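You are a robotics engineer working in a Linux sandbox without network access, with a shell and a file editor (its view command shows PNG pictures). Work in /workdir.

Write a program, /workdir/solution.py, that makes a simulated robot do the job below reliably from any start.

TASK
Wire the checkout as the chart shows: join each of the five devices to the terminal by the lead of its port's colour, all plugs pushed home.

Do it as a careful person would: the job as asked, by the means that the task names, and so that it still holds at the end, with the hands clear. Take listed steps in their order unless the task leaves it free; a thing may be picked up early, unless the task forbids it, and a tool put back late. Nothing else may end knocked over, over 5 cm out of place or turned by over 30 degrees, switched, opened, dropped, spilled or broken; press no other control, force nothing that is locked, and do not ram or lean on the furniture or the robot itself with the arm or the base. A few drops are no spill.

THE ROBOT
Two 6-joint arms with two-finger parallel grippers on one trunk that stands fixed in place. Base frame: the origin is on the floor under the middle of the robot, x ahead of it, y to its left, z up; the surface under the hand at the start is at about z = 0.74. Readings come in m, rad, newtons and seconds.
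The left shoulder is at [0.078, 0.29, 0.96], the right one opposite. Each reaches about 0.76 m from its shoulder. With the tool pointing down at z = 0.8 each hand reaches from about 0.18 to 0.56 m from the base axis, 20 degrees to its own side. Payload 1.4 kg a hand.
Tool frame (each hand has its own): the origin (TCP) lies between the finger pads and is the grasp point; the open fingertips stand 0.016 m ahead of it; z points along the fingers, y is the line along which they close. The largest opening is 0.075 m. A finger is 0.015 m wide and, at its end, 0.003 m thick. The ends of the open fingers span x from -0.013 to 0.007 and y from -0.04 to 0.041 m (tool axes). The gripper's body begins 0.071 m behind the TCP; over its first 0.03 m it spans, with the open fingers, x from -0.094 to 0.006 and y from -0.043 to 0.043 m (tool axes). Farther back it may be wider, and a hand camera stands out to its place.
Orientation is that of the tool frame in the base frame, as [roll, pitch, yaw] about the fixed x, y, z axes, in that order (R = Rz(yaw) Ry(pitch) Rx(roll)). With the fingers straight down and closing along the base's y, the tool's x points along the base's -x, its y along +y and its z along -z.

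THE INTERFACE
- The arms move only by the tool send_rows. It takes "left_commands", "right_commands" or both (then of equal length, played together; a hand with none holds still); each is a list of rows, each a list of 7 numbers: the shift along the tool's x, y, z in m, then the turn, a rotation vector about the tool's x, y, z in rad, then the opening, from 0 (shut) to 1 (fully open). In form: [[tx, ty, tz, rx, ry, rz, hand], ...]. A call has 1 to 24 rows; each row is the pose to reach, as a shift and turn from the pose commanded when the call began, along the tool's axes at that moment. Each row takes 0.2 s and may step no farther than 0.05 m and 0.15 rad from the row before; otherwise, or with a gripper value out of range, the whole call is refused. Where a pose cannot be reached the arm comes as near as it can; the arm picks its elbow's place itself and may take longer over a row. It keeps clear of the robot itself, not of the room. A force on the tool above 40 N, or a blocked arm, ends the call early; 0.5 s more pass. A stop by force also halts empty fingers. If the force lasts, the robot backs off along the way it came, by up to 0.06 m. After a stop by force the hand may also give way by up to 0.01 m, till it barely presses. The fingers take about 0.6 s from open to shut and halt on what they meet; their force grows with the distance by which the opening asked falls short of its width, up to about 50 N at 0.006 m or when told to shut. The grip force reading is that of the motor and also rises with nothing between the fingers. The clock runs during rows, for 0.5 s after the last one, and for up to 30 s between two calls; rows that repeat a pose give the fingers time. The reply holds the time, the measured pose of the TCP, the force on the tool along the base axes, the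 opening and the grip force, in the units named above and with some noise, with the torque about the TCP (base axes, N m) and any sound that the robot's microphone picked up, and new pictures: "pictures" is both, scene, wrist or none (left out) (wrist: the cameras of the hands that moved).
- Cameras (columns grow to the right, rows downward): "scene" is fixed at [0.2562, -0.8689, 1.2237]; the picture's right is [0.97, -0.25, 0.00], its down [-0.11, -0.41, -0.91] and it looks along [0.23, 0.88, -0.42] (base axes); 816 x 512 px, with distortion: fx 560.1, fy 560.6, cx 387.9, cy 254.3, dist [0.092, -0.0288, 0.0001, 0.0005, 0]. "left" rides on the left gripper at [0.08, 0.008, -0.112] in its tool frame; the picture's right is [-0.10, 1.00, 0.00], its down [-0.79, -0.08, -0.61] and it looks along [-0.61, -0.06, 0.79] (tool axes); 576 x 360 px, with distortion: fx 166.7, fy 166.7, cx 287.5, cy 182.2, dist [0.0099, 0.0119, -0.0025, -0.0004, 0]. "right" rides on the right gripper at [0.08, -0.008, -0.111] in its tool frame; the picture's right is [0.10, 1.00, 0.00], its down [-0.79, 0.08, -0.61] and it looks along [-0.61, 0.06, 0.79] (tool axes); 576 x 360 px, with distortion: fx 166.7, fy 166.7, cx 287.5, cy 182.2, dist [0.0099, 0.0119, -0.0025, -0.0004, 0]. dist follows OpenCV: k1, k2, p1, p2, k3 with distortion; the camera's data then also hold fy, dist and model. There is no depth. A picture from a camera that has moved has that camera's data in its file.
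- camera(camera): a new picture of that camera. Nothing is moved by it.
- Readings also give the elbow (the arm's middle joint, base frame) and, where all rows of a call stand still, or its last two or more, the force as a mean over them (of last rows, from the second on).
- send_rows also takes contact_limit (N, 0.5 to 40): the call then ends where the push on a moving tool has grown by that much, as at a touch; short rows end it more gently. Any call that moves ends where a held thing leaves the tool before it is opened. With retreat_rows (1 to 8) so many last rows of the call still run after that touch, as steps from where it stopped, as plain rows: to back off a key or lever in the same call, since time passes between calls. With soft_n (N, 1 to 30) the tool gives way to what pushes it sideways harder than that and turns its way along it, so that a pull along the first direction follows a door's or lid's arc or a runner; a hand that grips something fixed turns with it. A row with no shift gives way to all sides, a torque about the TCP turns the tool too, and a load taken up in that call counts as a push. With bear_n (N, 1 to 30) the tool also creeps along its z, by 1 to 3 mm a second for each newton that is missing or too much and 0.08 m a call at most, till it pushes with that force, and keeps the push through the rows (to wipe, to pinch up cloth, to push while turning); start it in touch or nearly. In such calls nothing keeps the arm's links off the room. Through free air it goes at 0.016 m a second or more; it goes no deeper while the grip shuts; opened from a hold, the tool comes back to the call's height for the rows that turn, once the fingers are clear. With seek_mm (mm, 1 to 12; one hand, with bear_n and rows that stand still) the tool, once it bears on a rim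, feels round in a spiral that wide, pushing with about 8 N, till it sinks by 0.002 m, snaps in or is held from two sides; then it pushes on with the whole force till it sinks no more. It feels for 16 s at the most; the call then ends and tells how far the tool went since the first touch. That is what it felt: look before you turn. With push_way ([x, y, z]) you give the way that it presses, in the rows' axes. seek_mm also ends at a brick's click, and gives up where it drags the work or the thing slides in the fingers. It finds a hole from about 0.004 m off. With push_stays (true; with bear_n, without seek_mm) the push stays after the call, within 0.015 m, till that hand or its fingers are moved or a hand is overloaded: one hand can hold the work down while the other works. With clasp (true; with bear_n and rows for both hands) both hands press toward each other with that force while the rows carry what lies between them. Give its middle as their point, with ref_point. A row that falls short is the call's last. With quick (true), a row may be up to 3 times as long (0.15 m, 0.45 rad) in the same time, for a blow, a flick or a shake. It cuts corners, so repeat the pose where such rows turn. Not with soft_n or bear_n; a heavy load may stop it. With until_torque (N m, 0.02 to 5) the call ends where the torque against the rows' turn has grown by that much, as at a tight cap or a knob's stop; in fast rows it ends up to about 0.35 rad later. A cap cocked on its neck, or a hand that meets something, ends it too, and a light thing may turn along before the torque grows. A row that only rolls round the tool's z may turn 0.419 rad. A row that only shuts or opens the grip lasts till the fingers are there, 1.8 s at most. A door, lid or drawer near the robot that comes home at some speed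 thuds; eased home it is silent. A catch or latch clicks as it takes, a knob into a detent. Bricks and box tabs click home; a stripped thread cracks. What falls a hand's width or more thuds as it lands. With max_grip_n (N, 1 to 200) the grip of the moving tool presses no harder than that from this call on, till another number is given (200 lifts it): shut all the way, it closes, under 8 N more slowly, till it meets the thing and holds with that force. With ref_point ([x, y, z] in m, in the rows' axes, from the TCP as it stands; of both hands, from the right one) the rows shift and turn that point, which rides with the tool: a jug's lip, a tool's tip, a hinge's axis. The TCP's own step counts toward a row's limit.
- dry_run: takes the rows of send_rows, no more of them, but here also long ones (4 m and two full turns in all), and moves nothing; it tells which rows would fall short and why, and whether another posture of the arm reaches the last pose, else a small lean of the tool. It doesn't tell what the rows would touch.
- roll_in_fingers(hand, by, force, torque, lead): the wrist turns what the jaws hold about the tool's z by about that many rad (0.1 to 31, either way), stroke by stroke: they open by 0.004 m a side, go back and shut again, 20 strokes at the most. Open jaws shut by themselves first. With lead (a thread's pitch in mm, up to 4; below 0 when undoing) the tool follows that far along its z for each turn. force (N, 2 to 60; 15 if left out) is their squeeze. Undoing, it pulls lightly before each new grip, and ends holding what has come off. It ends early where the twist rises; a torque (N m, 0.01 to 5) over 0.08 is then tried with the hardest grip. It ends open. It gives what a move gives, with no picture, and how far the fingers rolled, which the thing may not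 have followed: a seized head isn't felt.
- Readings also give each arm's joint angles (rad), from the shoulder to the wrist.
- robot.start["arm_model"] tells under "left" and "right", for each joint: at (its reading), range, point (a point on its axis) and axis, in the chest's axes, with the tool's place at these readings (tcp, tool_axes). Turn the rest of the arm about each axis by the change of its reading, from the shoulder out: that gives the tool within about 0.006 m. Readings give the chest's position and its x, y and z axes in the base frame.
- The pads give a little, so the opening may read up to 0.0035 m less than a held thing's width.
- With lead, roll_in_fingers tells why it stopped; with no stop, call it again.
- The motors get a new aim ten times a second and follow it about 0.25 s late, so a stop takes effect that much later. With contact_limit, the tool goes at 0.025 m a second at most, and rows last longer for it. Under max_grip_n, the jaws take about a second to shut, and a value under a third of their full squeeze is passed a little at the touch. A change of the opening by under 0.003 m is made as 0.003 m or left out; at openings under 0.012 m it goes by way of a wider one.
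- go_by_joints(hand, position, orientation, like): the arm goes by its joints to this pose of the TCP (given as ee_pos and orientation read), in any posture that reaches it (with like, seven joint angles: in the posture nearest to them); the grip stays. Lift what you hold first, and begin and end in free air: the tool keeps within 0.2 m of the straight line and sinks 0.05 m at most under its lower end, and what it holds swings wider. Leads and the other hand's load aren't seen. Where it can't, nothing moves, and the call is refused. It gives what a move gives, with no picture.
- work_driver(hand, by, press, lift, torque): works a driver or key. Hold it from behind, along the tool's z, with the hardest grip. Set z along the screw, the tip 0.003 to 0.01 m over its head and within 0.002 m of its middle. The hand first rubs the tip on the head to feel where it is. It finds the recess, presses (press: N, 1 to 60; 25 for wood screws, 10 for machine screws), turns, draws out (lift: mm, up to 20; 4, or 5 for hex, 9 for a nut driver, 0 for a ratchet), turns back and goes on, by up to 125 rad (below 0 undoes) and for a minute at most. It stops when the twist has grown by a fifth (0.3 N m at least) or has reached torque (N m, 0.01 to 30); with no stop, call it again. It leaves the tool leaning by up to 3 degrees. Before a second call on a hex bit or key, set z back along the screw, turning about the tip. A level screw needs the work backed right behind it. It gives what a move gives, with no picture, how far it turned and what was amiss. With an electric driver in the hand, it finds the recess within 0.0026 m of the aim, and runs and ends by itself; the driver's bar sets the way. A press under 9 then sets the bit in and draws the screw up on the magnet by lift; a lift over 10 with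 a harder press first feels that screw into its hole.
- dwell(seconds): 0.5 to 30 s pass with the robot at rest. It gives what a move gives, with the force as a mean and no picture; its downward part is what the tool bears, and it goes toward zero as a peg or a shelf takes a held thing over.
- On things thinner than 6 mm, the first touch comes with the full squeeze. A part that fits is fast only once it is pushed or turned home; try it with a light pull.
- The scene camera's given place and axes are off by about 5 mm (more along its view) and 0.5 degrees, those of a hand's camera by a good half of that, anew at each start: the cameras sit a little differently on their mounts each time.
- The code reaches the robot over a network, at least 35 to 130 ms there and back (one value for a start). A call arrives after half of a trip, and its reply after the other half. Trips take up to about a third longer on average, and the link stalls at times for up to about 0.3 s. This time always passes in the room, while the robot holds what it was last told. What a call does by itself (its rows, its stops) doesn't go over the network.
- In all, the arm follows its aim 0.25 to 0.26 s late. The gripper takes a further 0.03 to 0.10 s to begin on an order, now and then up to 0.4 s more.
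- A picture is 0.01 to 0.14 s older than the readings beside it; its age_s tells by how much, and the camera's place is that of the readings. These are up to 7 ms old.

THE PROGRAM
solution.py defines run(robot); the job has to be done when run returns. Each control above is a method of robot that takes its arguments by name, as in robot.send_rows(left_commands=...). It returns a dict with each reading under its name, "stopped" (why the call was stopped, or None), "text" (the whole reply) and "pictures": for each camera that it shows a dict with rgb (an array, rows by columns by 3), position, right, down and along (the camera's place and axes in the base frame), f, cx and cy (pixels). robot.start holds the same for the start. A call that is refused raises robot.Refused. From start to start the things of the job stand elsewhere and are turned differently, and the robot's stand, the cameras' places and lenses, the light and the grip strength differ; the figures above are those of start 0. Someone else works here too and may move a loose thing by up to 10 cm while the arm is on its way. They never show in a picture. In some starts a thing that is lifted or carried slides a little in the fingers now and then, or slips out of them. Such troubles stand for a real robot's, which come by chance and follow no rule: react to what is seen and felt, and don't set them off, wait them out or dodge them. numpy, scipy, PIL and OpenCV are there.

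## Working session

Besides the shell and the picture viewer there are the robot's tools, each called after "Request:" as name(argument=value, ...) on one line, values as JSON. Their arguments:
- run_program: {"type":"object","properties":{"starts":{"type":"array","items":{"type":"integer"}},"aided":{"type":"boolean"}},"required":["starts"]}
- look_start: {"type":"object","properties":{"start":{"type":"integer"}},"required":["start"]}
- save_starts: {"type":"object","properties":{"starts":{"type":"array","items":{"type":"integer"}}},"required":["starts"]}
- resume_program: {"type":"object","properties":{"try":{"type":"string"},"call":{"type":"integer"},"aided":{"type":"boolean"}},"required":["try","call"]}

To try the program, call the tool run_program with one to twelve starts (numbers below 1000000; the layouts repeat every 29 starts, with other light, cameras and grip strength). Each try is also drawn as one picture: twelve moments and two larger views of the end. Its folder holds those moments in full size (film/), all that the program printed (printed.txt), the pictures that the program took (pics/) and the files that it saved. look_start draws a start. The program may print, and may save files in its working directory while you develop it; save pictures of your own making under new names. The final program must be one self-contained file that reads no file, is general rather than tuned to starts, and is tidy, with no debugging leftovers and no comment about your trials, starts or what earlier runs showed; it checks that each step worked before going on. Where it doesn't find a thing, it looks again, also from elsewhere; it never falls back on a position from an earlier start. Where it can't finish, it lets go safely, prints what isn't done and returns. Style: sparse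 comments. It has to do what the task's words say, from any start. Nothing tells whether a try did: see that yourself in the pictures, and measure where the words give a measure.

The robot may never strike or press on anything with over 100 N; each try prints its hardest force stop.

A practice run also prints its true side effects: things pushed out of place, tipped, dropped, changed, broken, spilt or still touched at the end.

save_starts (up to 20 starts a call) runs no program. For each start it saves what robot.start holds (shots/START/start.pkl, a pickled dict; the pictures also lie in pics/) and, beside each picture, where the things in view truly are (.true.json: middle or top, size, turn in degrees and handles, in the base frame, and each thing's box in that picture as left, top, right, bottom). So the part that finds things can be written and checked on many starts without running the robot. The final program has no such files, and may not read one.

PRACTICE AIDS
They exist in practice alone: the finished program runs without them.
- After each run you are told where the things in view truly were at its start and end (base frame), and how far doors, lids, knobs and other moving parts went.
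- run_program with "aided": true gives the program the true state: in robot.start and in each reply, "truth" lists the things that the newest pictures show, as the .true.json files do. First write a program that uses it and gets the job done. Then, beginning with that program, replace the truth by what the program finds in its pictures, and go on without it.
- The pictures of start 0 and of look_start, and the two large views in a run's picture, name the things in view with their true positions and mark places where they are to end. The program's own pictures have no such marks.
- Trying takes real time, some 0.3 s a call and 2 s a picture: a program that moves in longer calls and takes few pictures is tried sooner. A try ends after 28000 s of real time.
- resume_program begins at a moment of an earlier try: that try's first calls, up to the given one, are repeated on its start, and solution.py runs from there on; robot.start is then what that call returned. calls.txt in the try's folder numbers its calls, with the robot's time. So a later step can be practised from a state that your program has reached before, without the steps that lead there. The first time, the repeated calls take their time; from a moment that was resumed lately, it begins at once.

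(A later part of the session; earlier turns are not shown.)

```bash
cd /workdir && cat src/c_plug.py src/z_dev.py dev/m.py
```

```text
class Plug:
    """A plug's body: its middle, and axes that point to the tip, to its left and up."""

    def __init__(self, colour, middle, axes, score=0.0):
        self.colour, self.middle, self.axes, self.score = colour, middle, axes, score

    @property
    def yaw(self):
        return np.arctan2(self.axes[1, 0], self.axes[0, 0])

    @property
    def tip(self):
        return self.middle + self.axes[:, 0] * (BODY[0] + PIN[self.colour])


def box_corners(half):
    return np.array([[x, y, z] for x in (-1, 1) for y in (-1, 1) for z in (-1, 1)]) * half


def plug_shape(yaw, lean):
    """A lying plug as it shows on a millimetre map of the counter, for a line of sight with that lean."""
    shape = np.zeros((71, 71), np.uint8)
    boot = np.vstack([box_corners([0, half, half]) - [x, 0, 0] for x, half in ((0.015, 0.0042), (0.025, 0.0028))])
    for part in (box_corners(BODY), boot, box_corners([0.005, 0.0018, 0.0018]) - [0.029, 0, 0]):
        part = part @ turn(yaw * UP).T
        flat = (part[:, :2] + part[:, 2:] * lean) * 1000 + 35
        cv2.fillConvexPoly(shape, cv2.convexHull(np.int32(flat * 16)), 255, cv2.LINE_AA, 4)
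    return cv2.GaussianBlur(shape.astype(np.float32), (0, 0), 1.2)


def colour_mask(view, colour):
    """From 0 to 1: how surely each pixel belongs to a lead of that colour."""
    rgb = cv2.GaussianBlur(view.rgb, (0, 0), 0.6)
    return np.clip(tint(rgb, colour) / (rgb.max(2) + 25) / FULL_TINT[colour], 0, 1).astype(np.float32)


def find_plugs(view, row, colour):
    """The plugs of a colour that lie on the counter in a view, best first."""
    x, y = np.meshgrid(*(np.arange(-340, 341) * 0.001 + centre for centre in view.eye[:2]))
    ground = np.dstack([x, y, np.full(x.shape, LEVEL)])
    chart = view.sample(ground, colour_mask(view, colour))
    room = ndimage.gaussian_filter(ndimage.distance_transform_edt(chart > 0.5), 2)
    seated = [row.seat(port).middle for port in row.of_colour(colour) if port.filled]
    plugs = []
    for i, j in np.argwhere((room == ndimage.maximum_filter(room, 21)) & (room > 5) & (room < 18)):
        point = ground[i, j]
        lean = (point - view.eye)[:2] / (view.eye[2] - LEVEL)
        if min(i, j, 680 - i, 680 - j) < 48 or np.linalg.norm(lean) > 1.6 or not view.sees(point):
            continue
        if row.covers(point) or any(
                np.linalg.norm(view.on_level(view.project(at), LEVEL)[0] - point) < 0.012 for at in seated):
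            continue
        window = chart[i - 47:i + 48, j - 47:j + 48]
        score, (dj, di), yaw = max(
            (*cv2.minMaxLoc(cv2.matchTemplate(window, plug_shape(yaw, lean), cv2.TM_CCOEFF_NORMED))[1::2], yaw)
            for yaw in np.arange(-np.pi, np.pi, np.pi / 18))
        plug = Plug(colour, ground[i + di - 12, j + dj - 12], turn(yaw * UP), score)
        if score > 0.6:
            plug = fit_plug(view, row, plug, LYING)
            plug.score *= score
            if plug.score > 0.38 and view.sees(plug.middle + box_corners(BODY) @ plug.axes.T).all():
                plugs.append(plug)
    plugs.sort(key=lambda plug: -plug.score)
    return [plug for i, plug in enumerate(plugs)
            if all(np.linalg.norm(plug.middle - other.middle) > 0.015 for other in plugs[:i])]


def outline_misses(view, row, plug, smooth, reach):
    """Points of the body's outline, their outward directions in the picture, and where the edge is found."""
    corners = plug.middle + box_corners(BODY - ROUNDING) @ plug.axes.T
    pixels = view.project(corners)
    hull = cv2.convexHull(pixels.astype(np.float32), returnPoints=False)[:, 0]
    points, normals = [], []
    for a, b in zip(hull, np.roll(hull, -1)):
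        edge = pixels[b] - pixels[a]
        count = int(np.linalg.norm(edge) / 1.2)
        for share in (np.arange(count) + 0.5) / max(count, 1):
            points.append(corners[a] + share * (corners[b] - corners[a]))
            normals.append(np.array([edge[1], -edge[0]]) / np.linalg.norm(edge))
    points, normals = np.array(points), np.array(normals)
    slope = (view.project(points[:, None] + 1e-5 * np.eye(3)) - view.project(points)[:, None]) / 1e-5
    slope = np.einsum("nij,nj->ni", slope, normals)
    steps = np.arange(-reach - 1.5, reach + 1.6, 0.25)
    offsets = ROUNDING * np.linalg.norm(slope, axis=1)[:, None] + steps
    at = (view.project(points)[:, None] + offsets[..., None] * normals[:, None]).astype(np.float32)
    across, middle = cv2.remap(smooth, at[..., 0], at[..., 1], cv2.INTER_CUBIC), len(steps) // 2
    inside = across[:, middle - 12:middle - 7].mean(1)
    contrast = inside - across[:, middle + 8:middle + 13].mean(1)
    if plug.colour != "white":
        contrast -= 0.8 * contrast.mean(1, keepdims=True)
    contrast /= np.linalg.norm(contrast, axis=1, keepdims=True) + 1e-6
    fall = -ndimage.gaussian_filter1d(np.einsum("nij,nj->ni", across, contrast), 2.5, order=1)
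    top = fall[:, 6:-6].argmax(1) + 6
    before, height, after = (fall[np.arange(len(top)), top + k] for k in (-1, 0, 1))
    miss = steps[top] + 0.125 * (before - after) / np.minimum(before - 2 * height + after, -1e-6)
    clear = ~row.on_plate(view, at[:, middle], plug.colour)
    sharp = np.clip(height / max(np.percentile(height, 50), 1.0), 0, 1) * (height >= np.maximum(before, after))
    sharp *= tint(inside, plug.colour) > 0.2 * FULL_TINT[plug.colour] * (inside.max(1) + 25)
    return points[clear], slope[clear], miss[clear], (sharp * (sharp > 0.3))[clear]


def fit_plug(view, row, plug, spread):
    """Fit the body's outline. Spread says how far it may shift and turn in its own axes; the score is the share met."""
    smooth = cv2.GaussianBlur(view.rgb, (0, 0), 0.5)
    fitted, change = plug, np.zeros(6)
    for reach in (4, 3, 2, 1.5, 1.5):
        points, slope, miss, sharp = outline_misses(view, row, fitted, smooth, reach)
        J = np.c_[slope @ plug.axes, np.cross(points - fitted.middle, slope) @ plug.axes]
        step = np.zeros(6)
        for _ in range(3):
            weight = (sharp / 0.5) ** 2 / (1 + ((miss - J @ step) / (0.3 * reach)) ** 2)
            step = np.linalg.solve((J.T * weight) @ J + np.diag(spread ** -2), J.T @ (weight * miss) - change / spread ** 2)
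        change += step
        fitted = Plug(plug.colour, plug.middle + plug.axes @ change[:3], plug.axes @ turn(change[3:]),
                      np.sum((sharp > 0) & (np.abs(miss - J @ step) < 0.8)) / max(len(miss), 20))
    return fitted


def best_fit(view, row, plug, spread, shifts):
    return max((fit_plug(view, row, Plug(plug.colour, plug.middle + plug.axes @ shift, plug.axes), spread)
                for shift in shifts), key=lambda fitted: fitted.score)


class Counter:
    """What was last seen in front of the row: the loose plugs, and a map of the leads and the free room."""

    def __init__(self, row):
        self.row = row
        self.plugs = {colour: [] for colour in COLOURS}
        places = np.arange(row.places.min() - 0.25, row.places.max() + 0.25, CELL)
        self.spots = np.dstack(np.meshgrid(places, np.arange(0, 0.33, CELL)))
        self.owner = np.full(self.spots.shape[:2], "", object)
        self.hints = dict.fromkeys(COLOURS, np.array([row.places.mean(), 0.12]))

    def missing(self, colour):
        return len(self.row.free(colour)) - len(self.plugs[colour])

    def update(self, view):
        reach = 1.3 * (view.eye[2] - TABLE)
        points = self.row.point(self.spots[..., :1], self.spots[..., 1:], TABLE + 0.003)
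        seen = view.sees(points) & (np.linalg.norm((points - view.eye)[..., :2], axis=-1) < reach)
        rgb = view.sample(points, cv2.GaussianBlur(view.rgb, (0, 0), 1.0)) / COUNTER_RGB
        bare = (rgb.mean(-1) > 0.45) & (rgb[..., 1] > 0.87 * rgb.max(-1)) & (rgb.min(-1) > 0.85 * rgb.max(-1))
        owner = np.where(bare, "free", "other").astype(object)
        owner[view.sample(points, colour_mask(view, "white")) > 0.8] = "white"
        for colour in COLOURS[:4]:
            core = view.sample(points, colour_mask(view, colour)) > 0.1
            owner[core | ndimage.binary_dilation(core, np.ones((3, 3))) & np.isin(owner, ("other", "white"))] = colour
        # What is wider than a plug is no part of a lead.
        bulky = ndimage.minimum_filter((owner != "free") & view.sees(points), 9)
        owner[ndimage.maximum_filter(bulky, 15) & (owner != "free")] = "other"
        self.owner[seen] = owner[seen]
        for colour in COLOURS:
            found = find_plugs(view, self.row, colour)
            old = [plug for plug in self.plugs[colour]
                   if all(np.linalg.norm(plug.middle - new.middle) > 0.02 for new in found)
                   and (np.linalg.norm((plug.middle - view.eye)[:2]) > 0.75 * reach
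                        or not view.sees(plug.middle + 1.5 * box_corners(BODY)).all())]
            self.plugs[colour] = (found + old)[:len(self.row.free(colour))]

    def forget(self, colour, hint):
        """The lead has been moved, to about there."""
        self.plugs[colour].clear()
        self.owner[self.owner == colour] = "free"
        self.hints[colour] = hint

    def whereabouts(self, colour):
        cells = self.spots[(self.owner == colour) & (self.spots[..., 1] > 0.04)]
        spot = np.median(cells, 0) if len(cells) > 25 else self.hints[colour]
        return np.array([spot[0], np.clip(spot[1], 0.08, 0.19)])

    def strands(self, colour):
        """Spots and yaws where the bare cable lies in the open, the best ones to pinch first."""
        row, own, room = self.row, self.owner == colour, self.room(colour)
        cells, found = self.spots[own], []
        plugs = [row.spot(plug.middle) for plug in self.plugs[colour]]
        seats = [[row.place(port), 0] for port in row.of_colour(colour) if port.filled]
        for spot, free in zip(cells, room[own]):
            near = cells[np.linalg.norm(cells - spot, axis=1) < 0.014]
            if len(near) < 5 or spot[1] < 0.05 or free < 0.012 or any(
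                    np.linalg.norm(near.mean(0) - strand[1]) < 0.007 for strand in found):
                continue
            (across, along), axes = np.linalg.eigh(np.cov(near.T))
            to_plug = min((np.linalg.norm(spot - plug) for plug in plugs), default=0.1)
            to_seat = min((np.linalg.norm(spot - seat) for seat in seats), default=0.2)
            if across < 0.4 * along and to_plug > 0.03 and to_seat > 0.09:
                cost = to_plug - to_seat - 3 * min(free, 0.03) - spot[1]
                found.append((cost, near.mean(0), row.yaw + np.arctan2(axes[0, 1], -axes[1, 1])))
        return [strand[1:] for strand in sorted(found, key=lambda strand: strand[0])]

    def room(self, colour):
        """For each cell, how far it is from anything but bare counter and the lead of that colour."""
        own = ndimage.binary_dilation(self.owner == colour, iterations=2)
        return CELL * ndimage.distance_transform_edt(own | (self.owner == "free"))

    def cover(self, colour, spots):
        """Below 1 where the lead of that colour will lie once it is wired."""
        first, last = map(self.row.place, self.row.of_colour(colour))
        size = [(last - first) / 2 + 0.045, 0.18 - 0.2 * (last - first)]
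        return np.linalg.norm((spots - [(first + last) / 2, 0]) / size, 3, axis=-1)




import pickle, time, traceback
np.set_printoptions(precision=4, suppress=True, linewidth=170)
LOG = []; EV = []
NOTES = open('notes.txt', 'w')
def say(*a): print(*a, file=NOTES, flush=True)
class Rec:
    def __init__(s, robot):
        s.robot = robot; s.Refused = robot.Refused; s.start = robot.start; LOG.append(robot.start); s.n = 0; s.last = robot.start; s.truth = robot.start.get('truth', [])
    def send_rows(s, **k):
        r = s.robot.send_rows(**k); s.n += 1; r['call'] = s.n; r['args'] = k; LOG.append(r); s.last = r
        if r.get('truth') and r.get('pictures'): s.truth = r['truth']
        if s.n > 1500: raise RuntimeError('cap')
        if r['stopped']: say(s.n, '  STOPPED', r['stopped'][:70])
        if 'out of reach' in r['text']: say(s.n, '  STOPPED short', r['text'].partition('can: ')[2][:90].split('\n')[0])
        if 'heard' in r['text']: say(s.n, '  ', heard(r))
        return r
    def camera(s, **k):
        s.n += 1; r = s.robot.camera(**k); LOG.append(dict(call=s.n)); return r
def mm(x): return np.round(np.array(x) * 1000, 1)
def heard(r): return [l for l in r['text'].split('\n') if 'heard' in l]
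def note(tag, *a):
    n = REC.n
    if tag == 'look':
        v = a[0]; v.call = n; v.keep = np.clip(v.rgb * 0.7 + 0.5, 0, 255).astype(np.uint8); REC.last['pictures'][v.arm.name]['rgb'] = None; v.reply = {k: x for k, x in REC.last.items() if k != 'pictures'}; v.command = v.arm.command
        say(n, 'look', v.arm.name, len(v.marks), mm(v.slack))
    elif tag == 'plugs':
        j = a[0]; say(n, 'plugs', ' '.join(c[0] + ':' + ','.join('(%.0f %.0f %.0f)' % (*j.row.spot(p.middle) * 1000, np.degrees(wrap(p.yaw - j.row.yaw))) for p in ps) for c, ps in j.counter.plugs.items()))
    elif tag == 'low': say(n, 'low', a[0].middle, round(np.degrees(a[0].yaw), 1), round(a[0].score, 2))
    elif tag == 'shut': say(n, 'shut', mm(a[0].pose()[0] - a[1]), a[0].opening, 'lift', a[2])
    elif tag in ('shift', 'wire'):
        j, p, g, t = a; say(n, '====', tag, p.colour, mm(j.row.spot(p.middle)), round(np.degrees(wrap(p.yaw - j.row.yaw))), g.arm.name, g.tilt, 'f'*round(g.flip/3)+'l'*bool(g.lean)+'s'*bool(g.skew)+'r'*round(abs(g.roll)*4), '->', (mm(t[:2]), round(np.degrees(t[2] - j.row.yaw))) if tag == 'shift' else mm(j.row.place(t)), 't', REC.last['t'])
    elif tag == 'seat':
        j, port, p = a; s = j.row.seat(port); say(n, 'seat', port.colour, mm(j.row.place(port)), mm((p.middle - s.middle) @ s.axes), round(p.score, 2))
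    elif tag in ('hold', 'check', 'slid'):
        h, p = a; o = h.plug(); P, R = h.arm.pose()
        T = [t for t in REC.last.get('truth', []) if t['name'] == h.colour + ' plug']
        if T: tag += ' true %d' % (min(T, key=lambda t: np.linalg.norm(t['centre'] - p.middle))['tilt'] - 90)
        say(n, tag, 'moved', mm((p.middle - o.middle) @ o.axes), np.degrees(o.axes.T @ turn_between(o.axes, p.axes)).round(1), 'tip', mm((p.tip - o.tip) @ o.axes), 'score %.2f' % p.score, 'from tcp', mm((p.middle - P) @ p.axes), 'pitch %.1f' % np.degrees(p.axes[2, 0]))
    elif tag in ('step', 'lean', 'end'):
        j, h, port = a[:3]; e = np.degrees(turn_between(turn(j.row.yaw * UP), h.plug().axes)).round(1); pl = h.plug()
        T = [t for t in REC.last.get('truth', []) if t['name'] == port.colour + ' plug']
        t = min(T, key=lambda t: np.linalg.norm(t['centre'] - pl.middle)) if T else None
        EV.append((n, tag, port.colour, j.row.place(port), h.arm.name, j.offset(h, port), pl.middle, pl.axes, t, a[3:], 'snap' in h.arm.heard))
        say(n, ' ', tag, mm(j.offset(h, port)), e, *a[3:], *((mm(t['centre']), t['yaw'], t['tilt']) if t else ()))
    else: say(n, tag, *a)
def save(job):
    for a in job.arms: a.robot = None
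    for v in job.row.views: v.rgb = v.__dict__.pop('keep', np.zeros((360, 576, 3), np.uint8))
    def plain(o): return {k: x for k, x in o.__dict__.items() if k not in ('arm', 'marks', 'robot')}
    for r in LOG[1:]:
        for k, p in r.get('pictures', {}).items(): p['rgb'] = None
    pickle.dump(dict(log=LOG, ev=EV, arms=[plain(a) for a in job.arms], row=(job.row.yaw, job.row.distance, job.row.places), ports=[plain(p) for p in job.row.ports],
        views=[dict(plain(v), side=v.arm.name, marks=[(job.row.ports.index(m[0]), *m[1:]) for m in v.marks]) for v in job.row.views]), open('log.pkl', 'wb'))
def run(robot):
    global REC
    REC = Rec(robot); job = Job(REC)
    try: main(job)
    except Exception as e: say(traceback.format_exc()); print('CRASH', repr(e)[:100])
    print('cpu', time.process_time(), 'FILLED', sum(p.filled for p in job.row.ports), job.failures); save(job)
def main(job):
    job.work()
    job.finish()
```

```bash
cd /workdir && cat src/d_job.py
```

```text
class Grip:
    """A way to take a plug by its sides. With flip the hand faces the cable.

    The hand leans sideways by lean as it takes the plug, and by roll at the port.
    With skew it comes down turned, and the fingers draw the plug round as they shut.
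    """

    def __init__(self, arm, tilt, back=0.0, flip=0.0, lean=0.0, roll=0.0, skew=0.0):
        self.arm, self.tilt, self.back, self.flip = arm, tilt, back, flip
        self.lean, self.roll, self.skew = lean, roll, skew

    def pose(self, middle, yaw, lift=0.0, rolled=False):
        R = turn((self.lean + rolled * self.roll) * heading(yaw)) @ hand_axes(yaw + self.flip + self.skew, self.tilt)
        return middle - self.back * heading(yaw) - 0.016 * R[:, 2] + (lift - 0.003) * UP, R

    def shut(self):
        """The same grip once the plug is in line with the fingers."""
        return Grip(self.arm, self.tilt, self.back, self.flip, self.lean, self.roll)


class Hold:
    """A plug in a hand, kept in the frame of that hand's camera."""

    def __init__(self, view, plug):
        self.arm, self.colour, self.width = view.arm, plug.colour, view.opening
        self.roll = 0.0
        self.take(view, plug)

    def take(self, view, plug):
        self.middle, self.axes = (plug.middle - view.eye) @ view.R, view.R.T @ plug.axes

    def plug(self):
        eye, R = self.arm.camera(self.arm.angles())
        return Plug(self.colour, eye + R @ self.middle, R @ self.axes)

    def nose(self):
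        """How far the plug's body stands out before the middle of the fingertips."""
        plug, (p, R) = self.plug(), self.arm.pose()
        return BODY[0] + (plug.middle - p - 0.016 * R[:, 2]) @ plug.axes[:, 0]

    def pose_for(self, middle, axes):
        """The hand's pose that puts the plug there, rolled about its pin if the reach asks for it."""
        plug = self.plug()
        p, R = self.arm.pose()
        swing = axes @ turn([self.roll, 0, 0]) @ plug.axes.T
        return middle + swing @ (p - plug.middle), swing @ R


class Hands:
    """Looking, taking, carrying and plugging in."""

    def __init__(self, robot):
        self.arms = [Arm(robot, "left"), Arm(robot, "right")]
        self.row = Row(self.arms)
        self.active, self.roll_way = None, 1

    def travel(self, arm, p, R, opening, height=0.85):
        """Move an empty hand over the leads to a pose, with the other one out of the way."""
        if arm is not self.active:
            self.stow(self.arms[arm is self.arms[0]])
            self.active = arm
        if arm.pose()[0][2] < 0.8:
            arm.rise(0.83)
        arm.grip = opening / 0.075
        start, axes = arm.pose()
        swing = np.linalg.norm(turn_between(axes, R))
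        if np.linalg.norm((p - start)[:2]) > 0.015 or swing > 0.3:
            if start[2] < height - 0.01:
                arm.rise(height)
            if swing > 2:
                between = np.r_[(start + p)[:2] / 2, max(height, start[2])]
                arm.glide(between, hand_axes(np.arctan2(*(between - arm.shoulder)[1::-1]), 0.2))
            arm.glide(np.r_[p[:2], max(height, p[2])] if p[2] < height - 0.01 else p, R)
            if p[2] >= height - 0.01:
                return
        arm.move(p, R)

    def stow(self, arm):
        start = arm.pose()[0]
        rest = np.array([0.33, 0.34 * arm.side, 0.97])
        if np.linalg.norm(start - rest) > 0.03:
            if start[2] < 0.86:
                arm.rise(0.88)
            arm.glide(rest, hand_axes(0.0, 0.35))

    def look(self, arm, rough=False):
        view = arm.picture()
        view.good = self.row.register(view, rough)
        note("look", view)  #D
        return view

    def stand(self, arms, place, depth, z, yaw, tilt, leeway=0.3):
        """An arm and its pose in front of the row, at that place or as near to it as can be reached."""
        R = hand_axes(self.row.yaw + yaw, tilt)
        for shift in sorted(np.arange(-leeway, leeway + 0.01, 0.03), key=abs):
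            p = self.row.point(place + shift, depth, z)
            arm = max(arms, key=lambda arm: min(arm.ease(p, R), 0.15) + 0.01 * (arm is self.active))
            if arm.ease(p, R) > 0.04:
                return arm, p, R
        return None

    def look_from(self, arm, p, R, height=0.85, rough=False):
        self.travel(arm, p, R, 0.0, height)
        return self.look(arm, rough)

    def look_down(self, place, depth):
        """A picture of the counter round a spot, from as nearly above it as an arm can get."""
        for tilt, back, leeway in ((0.0, -0.01, 0), (0.0, -0.06, 0), (0.25, -0.01, 0), (0.25, 0.05, 0.3)):
            stand = self.stand(self.arms, place, depth + back, 0.89, 0.0, tilt, leeway)
            if stand:
                return self.look_from(*stand)
        raise Unreachable("a part of the counter is out of sight")

    def find_row(self):
        for radius, z in ((0.32, 0.88), (0.37, 0.87), (0.29, 0.84)):
            for arm, yaw in zip(self.arms * 2, (0.0, 0.0, 0.75, -0.75)):
                p = (radius + 0.07 * abs(yaw)) * heading(yaw + 0.2 * arm.side * (yaw == 0)) + z * UP
                self.travel(arm, p, hand_axes(yaw, 0.5), 0.0)
                view = arm.picture()
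                if self.row.begin(view):
                    return view
        raise Trouble("the ports were not found")

    def look_at_row(self, arms, place, depth, z, yaw, tilt):
        stand = self.stand(arms, place, depth, z, yaw, tilt)
        try:
            view = stand and self.look_from(*stand, z, rough=True)
            if view and (view.good or len(self.row.views) > 7):
                self.row.discover(view)
        except Trouble as trouble:
            print(f"A look at the ports failed: {trouble}")

    def survey(self):
        """Find the ten ports, and let both arms learn their errors from them."""
        row = self.row
        first = self.find_row()
        place = row.spot(first.tcp)[0]
        stands = [(0.0, 0.17, 0.85, 0.0, 0.55), (0.05, 0.14, 0.83, 0.3, 0.6), (0.12, 0.12, 0.86, -0.3, 0.4)]
        for arm in sorted(self.arms, key=lambda arm: arm is not first.arm):
            for shift, depth, z, yaw, tilt in stands:
                self.look_at_row([arm], place + shift * arm.side, depth, z, yaw * arm.side, tilt)
        for lap in range(4):
            places = np.linspace(row.places.min() - 0.03, row.places.max() + 0.03, 5 + lap % 2)
            for i, place in enumerate(places if self.active.side < 0 else places[::-1]):
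                self.look_at_row(self.arms, place, 0.09, 0.82, 0.25 * (-1) ** (i + lap), 0.5 + 0.12 * (i % 2))
            for view in row.views:
                row.discover(view)
                row.measure(view, 0.004)
            row.prune()
            row.adjust(3)
            if row.complete:
                for arm in self.arms:
                    arm.wall = row.along, row.places.max() + WALL
                return
        raise Trouble("not all ports were found")

    def fits(self, grip, middle, yaw, margin=0.0):
        """Whether a grip can be taken on a plug at that place, clear of the devices and the plugs in them."""
        row, arm = self.row, grip.arm
        p, R = grip.pose(middle, yaw)
        parts = p + np.vstack([HAND, arm.mount[0] + box_corners(0.018)]) @ R.T
        place, depth = row.spot(parts).T
        if np.any(row.covers(parts) & (parts[:, 2] < DEVICE_TOP)):
            return False
        for port in row.ports:
            if port.filled and np.any((np.abs(place - row.place(port)) < 0.011) & (depth < 0.04) & (parts[:, 2] < 0.79)):
                return False
        return min(arm.ease(p + lift * UP, R) for lift in (0.0, 0.06)) > margin

    def choose(self, grips, middle, yaw):
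        """Those of the grips that can be taken on a plug at that place, the handy ones first."""
        return sorted((grip for grip in grips if self.fits(grip, middle, yaw)), key=lambda grip: (
            not self.fits(grip, middle, yaw, 0.06), grip.flip + abs(grip.tilt - 0.6) + 3 * abs(grip.lean),
            -grip.arm.ease(*grip.pose(middle, yaw))))

    def grips(self, middle, yaw, plain=False):
        """All upright grips on a plug, or else those that turn or lean away from what is in the way."""
        arms = self.arms
        upright = [Grip(arm, *way, flip) for flip in (0.0, np.pi) for way in TAKING for arm in arms]
        skewed = [Grip(arm, tilt, skew=skew) for skew in (0.5, -0.5) for tilt in (0.6, 0.3) for arm in arms]
        leaning = [Grip(arm, *way, lean=lean) for lean in (0.3, -0.3, 0.45, -0.45) for way in LEANING for arm in arms]
        tiers = (self.choose(grips, middle, yaw) for grips in ((upright,) if plain else (upright, skewed, leaning)))
        return next(filter(None, tiers), [])

    def pluggers(self, port, tiers=PLUGGING):
        """The plainest grips that can put a plug into a port. A round pin may be rolled for more reach."""
        row, place = self.row, self.row.place(port)
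        middles = [row.point(place, BODY[0] + out, PORT_Z) for out in (0.0, PIN[port.colour] + 0.011)]
        for ways in tiers:
            for roll in (0.0, 0.25, 0.45) if port.colour in ROUND_PINS else (0.0,):
                grips = [Grip(arm, *way, roll=roll * np.sign(place - row.spot(arm.shoulder)[0]))
                         for way in ways for arm in self.arms]
                grips = [grip for grip in grips if all(
                    grip.arm.ease(*grip.pose(middle, row.yaw, rolled=True)) > 0.02 for middle in middles)]
                if grips:
                    return grips
        return []

    def hover(self, grip, plug):
        """Look at a loose plug from close above it. Gives the plug as it lies now, and the view."""
        arm = grip.arm
        p, R = grip.pose(plug.middle, plug.yaw, 0.07)
        self.travel(arm, p, R, OPEN + 0.02 * abs(grip.skew), p[2] if arm.pose()[0][2] < 0.84 else 0.85)
        view = self.look(arm)
        near = [new for new in find_plugs(view, self.row, plug.colour) if np.linalg.norm(new.middle - plug.middle) < 0.025]
        same = fit_plug(view, self.row, plug, LYING * 0.4)
        if same.score > 0.36 and all(np.linalg.norm(new.middle - same.middle) > 0.015 for new in near):
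            return same, view
        if not near:
            raise Missed(f"the {plug.colour} plug is not where it was seen")
        return min(near, key=lambda new: np.linalg.norm(new.middle - plug.middle)), view

    def close_on(self, grip, plug, lift, seated=False, flatten=False):
        """Lower the open fingers round a plug and shut them. Gives a view of it."""
        arm = grip.arm
        miss = arm.lower(*grip.pose(plug.middle, plug.yaw, lift, seated))
        if np.linalg.norm(miss[:2]) > 0.005 or miss[2] + lift > 0.009:
            raise Missed(f"the fingers did not get round the {plug.colour} plug")
        if flatten:
            # In a light grip the plug can turn, and lies down flat as it is pressed on the counter.
            arm.set_grip(0.0, 3)
            arm.pulse(plug.middle, -9 * UP)
        arm.set_grip(0.0)
        view = self.look(arm)
        note("shut", arm, grip.pose(plug.middle, plug.yaw, lift)[0], lift)  #D
        if 0.0142 < arm.opening < 0.016 and not seated:
            self.roll_over(grip, plug)
            raise Missed(f"the {plug.colour} plug stood on its side")
        if not 0.016 < arm.opening < 0.0188:
            raise Missed(f"the {plug.colour} plug was not gripped squarely")
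        return view

    def roll_over(self, grip, plug):
        """Lay a plug flat that is held by its top and bottom. The two ways take turns, as the cable may resist one."""
        arm, middle = grip.arm, plug.middle + 0.004 * UP
        for self.roll_way in (-self.roll_way, self.roll_way):
            leaning = Grip(arm, grip.tilt, grip.back, grip.flip, 0.95 * self.roll_way)
            p, R = leaning.pose(middle, plug.yaw)
            if self.fits(leaning, middle, plug.yaw) and self.row.spot(p - 0.2 * R[:, 2])[1] > 0.06:
                note("==== roll", self.roll_way)  #D
                arm.move(p + 0.02 * UP, R, 0.025, [grip.pose(middle, plug.yaw, 0.02)])
                arm.lower(p, R)
                arm.set_grip(0.024)
                return arm.move(p - 0.03 * R[:, 2], R, 0.01)

    def grasp(self, grip, plug):
        """Take a plug from the counter; a second time if it does not seem to lie flat."""
        arm, row, colour = grip.arm, self.row, plug.colour
        arm.move(*grip.pose(plug.middle, plug.yaw, 0.032))
        view = self.look(arm)
        plug = fit_plug(view, row, plug, LYING * [0.2, 0.5, 1, 1, 1, 0.3])
        note("low", plug)  #D
        if plug.score < 0.3:
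            raise Missed(f"the {colour} plug is not where it was seen")
        view = self.close_on(grip, plug, 0.003 * cable_at(view, plug, (-0.012, 0.008), COLOURS))
        plug = self.gripped(view, grip, plug)
        if plug.score < 0.8 and abs(best_fit(view, row, plug, ASKEW, SLIDES).axes[2, 0]) > 0.08:
            arm.set_grip(0.026)
            arm.move(*grip.shut().pose(plug.middle, plug.yaw, 0.012))
            view = self.close_on(grip.shut(), plug, 0.003, flatten=True)
            plug = self.gripped(view, grip, plug)
        return Hold(view, plug)

    def gripped(self, view, grip, plug):
        """The plug as it lies once the fingers have drawn it into line."""
        across = view.tool[:, 1]
        middle = plug.middle + across * ((view.tcp - plug.middle) @ across)
        plug = Plug(plug.colour, middle, turn((np.arctan2(-across[0], across[1]) - grip.flip) * UP))
        fitted = fit_plug(view, self.row, plug, GRIPPED)
        if abs((fitted.middle - middle) @ plug.axes[:, 0] - 0.001) > 0.004:
            fitted = fit_plug(view, self.row, plug, GRIPPED * [0.01, 1, 1, 1, 1, 1])
        note("hold", Hold(view, plug), fitted)  #D
        return fitted

    def grasp_seated(self, grip, plug):
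        arm = grip.arm
        self.travel(arm, *grip.pose(plug.middle, plug.yaw, 0.05, True), OPEN, 0.83)
        arm.move(*grip.pose(plug.middle, plug.yaw, 0.028, True))
        self.look(arm)
        view = self.close_on(grip, plug, 0.002, True)
        hold = Hold(view, Plug(plug.colour, plug.middle, plug.axes @ turn([grip.roll, 0, 0])))
        hold.roll = grip.roll
        return hold

    def back_out(self, hold, grip):
        """Draw the held plug back along the counter, from under a cable."""
        plug = hold.plug()
        for back in (0.04, 0.025):
            if self.fits(grip.shut(), plug.middle - back * plug.axes[:, 0], plug.yaw):
                p, R = hold.arm.pose()
                return hold.arm.move(p - back * plug.axes[:, 0] + 0.002 * UP, R, 0.01)

    def check(self, hold):
        """Look at the held plug, and note it if it has slid. Tells whether it sits well enough to be plugged in."""
        view, before = self.look(hold.arm), hold.plug()
        same = fit_plug(view, self.row, before, CARRIED)
        note("check", hold, same)  #D
        if same.score > 0.75:
            return True
        slid, askew = (best_fit(view, self.row, before, spread, SLIDES) for spread in (SLID, ASKEW))
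        note("slid", hold, slid)  #D
        note("slid", hold, askew)  #D
        pitch = (askew.axes - before.axes)[2, 0]
        if abs(pitch) > 0.09 and askew.score - max(same.score, slid.score) > (0.25 if hold.colour == "white" else 0.14):
            note("taken askew")  #D
            hold.take(view, askew)
            return askew.score > 0.6 and -0.27 < pitch < 0.15
        if slid.score - same.score > 0.25:
            note("taken slid")  #D
            hold.take(view, slid)
            return slid.score > 0.6
        return same.score > 0.4

    def carried(self, hold, place, depth, yaw, dip=0.0):
        """The hand's pose with the plug above a spot, or as near to that as the arm can get with ease."""
        poses = [hold.pose_for(self.row.point(place, max(depth - inward, min(depth, 0.045)), CARRY_Z + lift),
                               turn(yaw * UP) @ turn([0, dip, 0])) for inward, lift in DODGES]
        return next((pose for gap, margin in ((0.015, 0.1), (0.0, 0.1), (0.0, 0.0)) for pose in poses
                     if hold.arm.clearance(*pose) > gap and hold.arm.ease(*pose) > margin), poses[0])

    def carry(self, hold, place, depth, yaw):
        """Bring the held plug over the others to above a spot. A loose lead is towed well out from the ports."""
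        plug, corner = hold.plug(), self.row.spot(TRUNK)[0]
        start, now = self.row.spot(plug.middle)
        stops = [(start, max(now, 0.045), yaw + wrap(plug.yaw - yaw))]
        if start > corner > place:
            stops.append((corner, 0.045, (stops[0][2] + yaw) / 2))
        if len(self.row.free(hold.colour)) == 2 and abs(place - start) > 0.15:
            berth = max(depth, 0.12) if self.row.cornered(start) else 0.19
            stops += [(0.8 * stops[-1][0] + 0.2 * place, berth, yaw), (place, berth, yaw)]
        stops = np.array(stops + [(place, depth, yaw)])
        stops = [stop for a, b in zip(stops, stops[1:])
                 for stop in np.linspace(a, b, 2 + int(np.linalg.norm((b - a) / [0.019, 0.019, 0.06])))[:-1]]
        # With the plug's tip dipped the hand stands more upright, and takes less room.
        for dip in (0.0, 0.25, 0.45):
            poses = [self.carried(hold, *stop, dip) for stop in stops]
            if min(hold.arm.clearance(*pose) for pose in poses) > 0.015:
                break
        note("route", dip, [mm(np.r_[self.row.spot(p), p[2]]).round().tolist() for p, R in poses[::3]])  #D
        hold.arm.move(*self.carried(hold, place, depth, yaw), 0.02, poses)

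    def lay(self, hold, place, depth, yaw):
        hold.roll = 0.0
        self.carry(hold, place, depth, yaw)
        p, R = hold.pose_for(self.row.point(place, depth, LEVEL), turn(yaw * UP))
        hold.arm.move(p + 0.02 * UP, R, 0.012)
        hold.arm.lower(p, R)

    def insert(self, hold, grip, port, fussy):
        row, arm = self.row, hold.arm
        place, depth = row.place(port), 0.03 + BODY[0] + PIN[port.colour]
        hold.roll = grip.roll
        self.carry(hold, place + 0.03 * np.sign(row.spot(arm.shoulder)[0] - place), depth, row.yaw)
        if not (self.check(hold) and hold.nose() > 0.01) and fussy:
            raise Trouble(f"the {hold.colour} plug sits badly in the fingers")
        arm.move(*self.carried(hold, place, depth, row.yaw), 0.02)
        heights, height, free = [0.002, -0.002, 0.0], 0.0003, True
        for _ in range(4):
            if free:
                arm.move(*self.run_up(hold, port, [0, 0, height]), 0.01)
                self.approach(hold, port, height)
            depths = self.press(hold, port)
            if port.filled:
                return
            plug, miss = hold.plug(), self.offset(hold, port)
            if len(depths) > 3 or not free:
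                # Wedged: the pin is in the hole, but not in line with it.
                hold.axes = hold.axes @ turn([0, 0.05 if miss[2] > -0.0005 else -0.05, 0])
                hold.middle = hold.middle - hold.axes[:, 2] * (miss[2] + (hold.plug().tip - plug.tip)[2])
                height, free = 0.0003, self.pull(hold, port)
                if not free:
                    arm.shift(*self.toward(hold, port, [miss[0], 0, 0]))
            elif abs(depths[0] - 0.002) > 0.002:
                # The camera is least sure along its line of sight; a tip that met the face tells that error.
                hold.middle = hold.middle * (1 - (depths[0] - 0.0015) / (hold.middle @ hold.axes[:, 0]))
            elif heights:
                height = heights.pop(0)
        raise Trouble(f"the {hold.colour} plug did not go in")

    def offset(self, hold, port):
        """The plug's tip from the port's middle: inward, along the row and up."""
        return (hold.plug().tip - self.row.middle(port)) @ turn(self.row.yaw * UP)

    def toward(self, hold, port, offset):
        """The hand's pose that puts the tip at that offset, with the plug pointing down a little."""
        level = turn(self.row.yaw * UP)
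        axes = level @ turn([0, 0.015, 0])
        return hold.pose_for(self.row.middle(port) + level @ offset - axes[:, 0] * (BODY[0] + PIN[port.colour]), axes)

    def run_up(self, hold, port, offset):
        """The hand's pose with the tip some way before a port, as far as there is room."""
        poses = [self.toward(hold, port, offset - np.array([gap, 0, 0])) for gap in (0.028, 0.022, 0.016, 0.011)]
        return next((pose for pose in poses if hold.arm.ease(*pose) > 0.06), poses[-1])

    def approach(self, hold, port, height):
        """Step up to the port until the tip enters or stalls. Steady steps keep the joints' friction on one side."""
        arm, looked, stalls = hold.arm, False, 0
        for _ in range(24):
            if not looked and self.offset(hold, port)[0] > -0.013:
                looked = self.look(arm)
            depth = self.offset(hold, port)[0]
            if depth > 0.004 or stalls == 3:
                break
            arm.shift(*self.toward(hold, port, [depth + (0.006 if depth < -0.009 else 0.003), 0, height]), 0.8)
            stalls = stalls + 1 if depth > -0.005 and self.offset(hold, port)[0] < depth + 0.0007 else 0
            note("step", self, hold, port)  #D

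    def press(self, hold, port):
        """Push ever harder, while that helps, until the plug snaps home. Gives the depth after each push."""
        arm, depths = hold.arm, []
        arm.heard.discard("snap")
        for force in (6, 12, 22, 24, 27, 30):
            if force > 22 and (depths[-1] < depths[0] + 0.0013 or depths[-1] < depths[-2] - 0.001 or arm.adrift == 2):
                break
            q = arm.angles()
            travel = arm.solve(*self.toward(hold, port, self.offset(hold, port) + [0.002, 0, 0]), q)[0] - q
            # A plug wedges when its rear rides up or sinks, so the push slants against that.
            slant = np.clip(0.06 + 80 * self.offset(hold, port)[2], -0.2, 0.3)
            arm.pulse(hold.plug().tip, force * (self.row.inward - slant * UP), travel)
            depths.append(self.offset(hold, port)[0])
            note("lean", self, hold, port, force)  #D
            port.filled = "snap" in arm.heard
            if port.filled:
                break
        arm.relax()
        note("end", self, hold, port)  #D
        return depths

    def pull(self, hold, port):
        """Draw a plug back from its port, ever harder if it is caught. Tells whether it came out."""
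        arm = hold.arm
        for force in (6, 13, 16, 19, 23, 27, 0):
            if self.offset(hold, port)[0] < 0:
                port.filled = False
                arm.heard.discard("pop")
                arm.move(*self.run_up(hold, port, self.offset(hold, port) * [0, 1, 1]), 0.01)
                return True
            if force:
                arm.pulse(hold.plug().tip, -force * self.row.inward)
        arm.relax()
        return False

    def pinch(self, grip, spot, yaw, way):
        """Pinch a cable that lies on the counter, and draw it that way."""
        arm, row = grip.arm, self.row
        p, R = grip.pose(row.point(*spot, TABLE + 0.002), yaw)
        self.travel(arm, p + 0.03 * UP, R, OPEN)
        try:
            arm.lower(p, R)
            arm.set_grip(0.0)
            arm.move(p + 0.008 * UP, R, 0.01)
            arm.move(*grip.pose(row.point(*spot + way, TABLE + 0.01), yaw), 0.012)
        finally:
            self.let_go(arm)

    def let_go(self, arm):
        arm.set_grip(0.027)
        p = arm.pose()[0]
        arm.rise(p[2] + 0.03, 0.01, -0.003 * self.row.inward * (self.row.spot(p)[1] < 0.035))
        arm.rise(p[2] + 0.07)


def cable_at(view, plug, span, colours):
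    """Whether a lead of one of these colours lies beside a plug, along that stretch of it."""
    x, y = np.meshgrid(np.arange(*span, 0.002), np.outer([-1, 1], np.linspace(0.014, 0.02, 4)))
    points = plug.middle + np.dstack([x, y, np.full(x.shape, -0.004)]) @ plug.axes.T
    seen = view.sees(points) & (points[..., 2] < PORT_Z)
    return any(np.any(view.sample(points, colour_mask(view, colour))[seen] > 0.6) for colour in colours)
```

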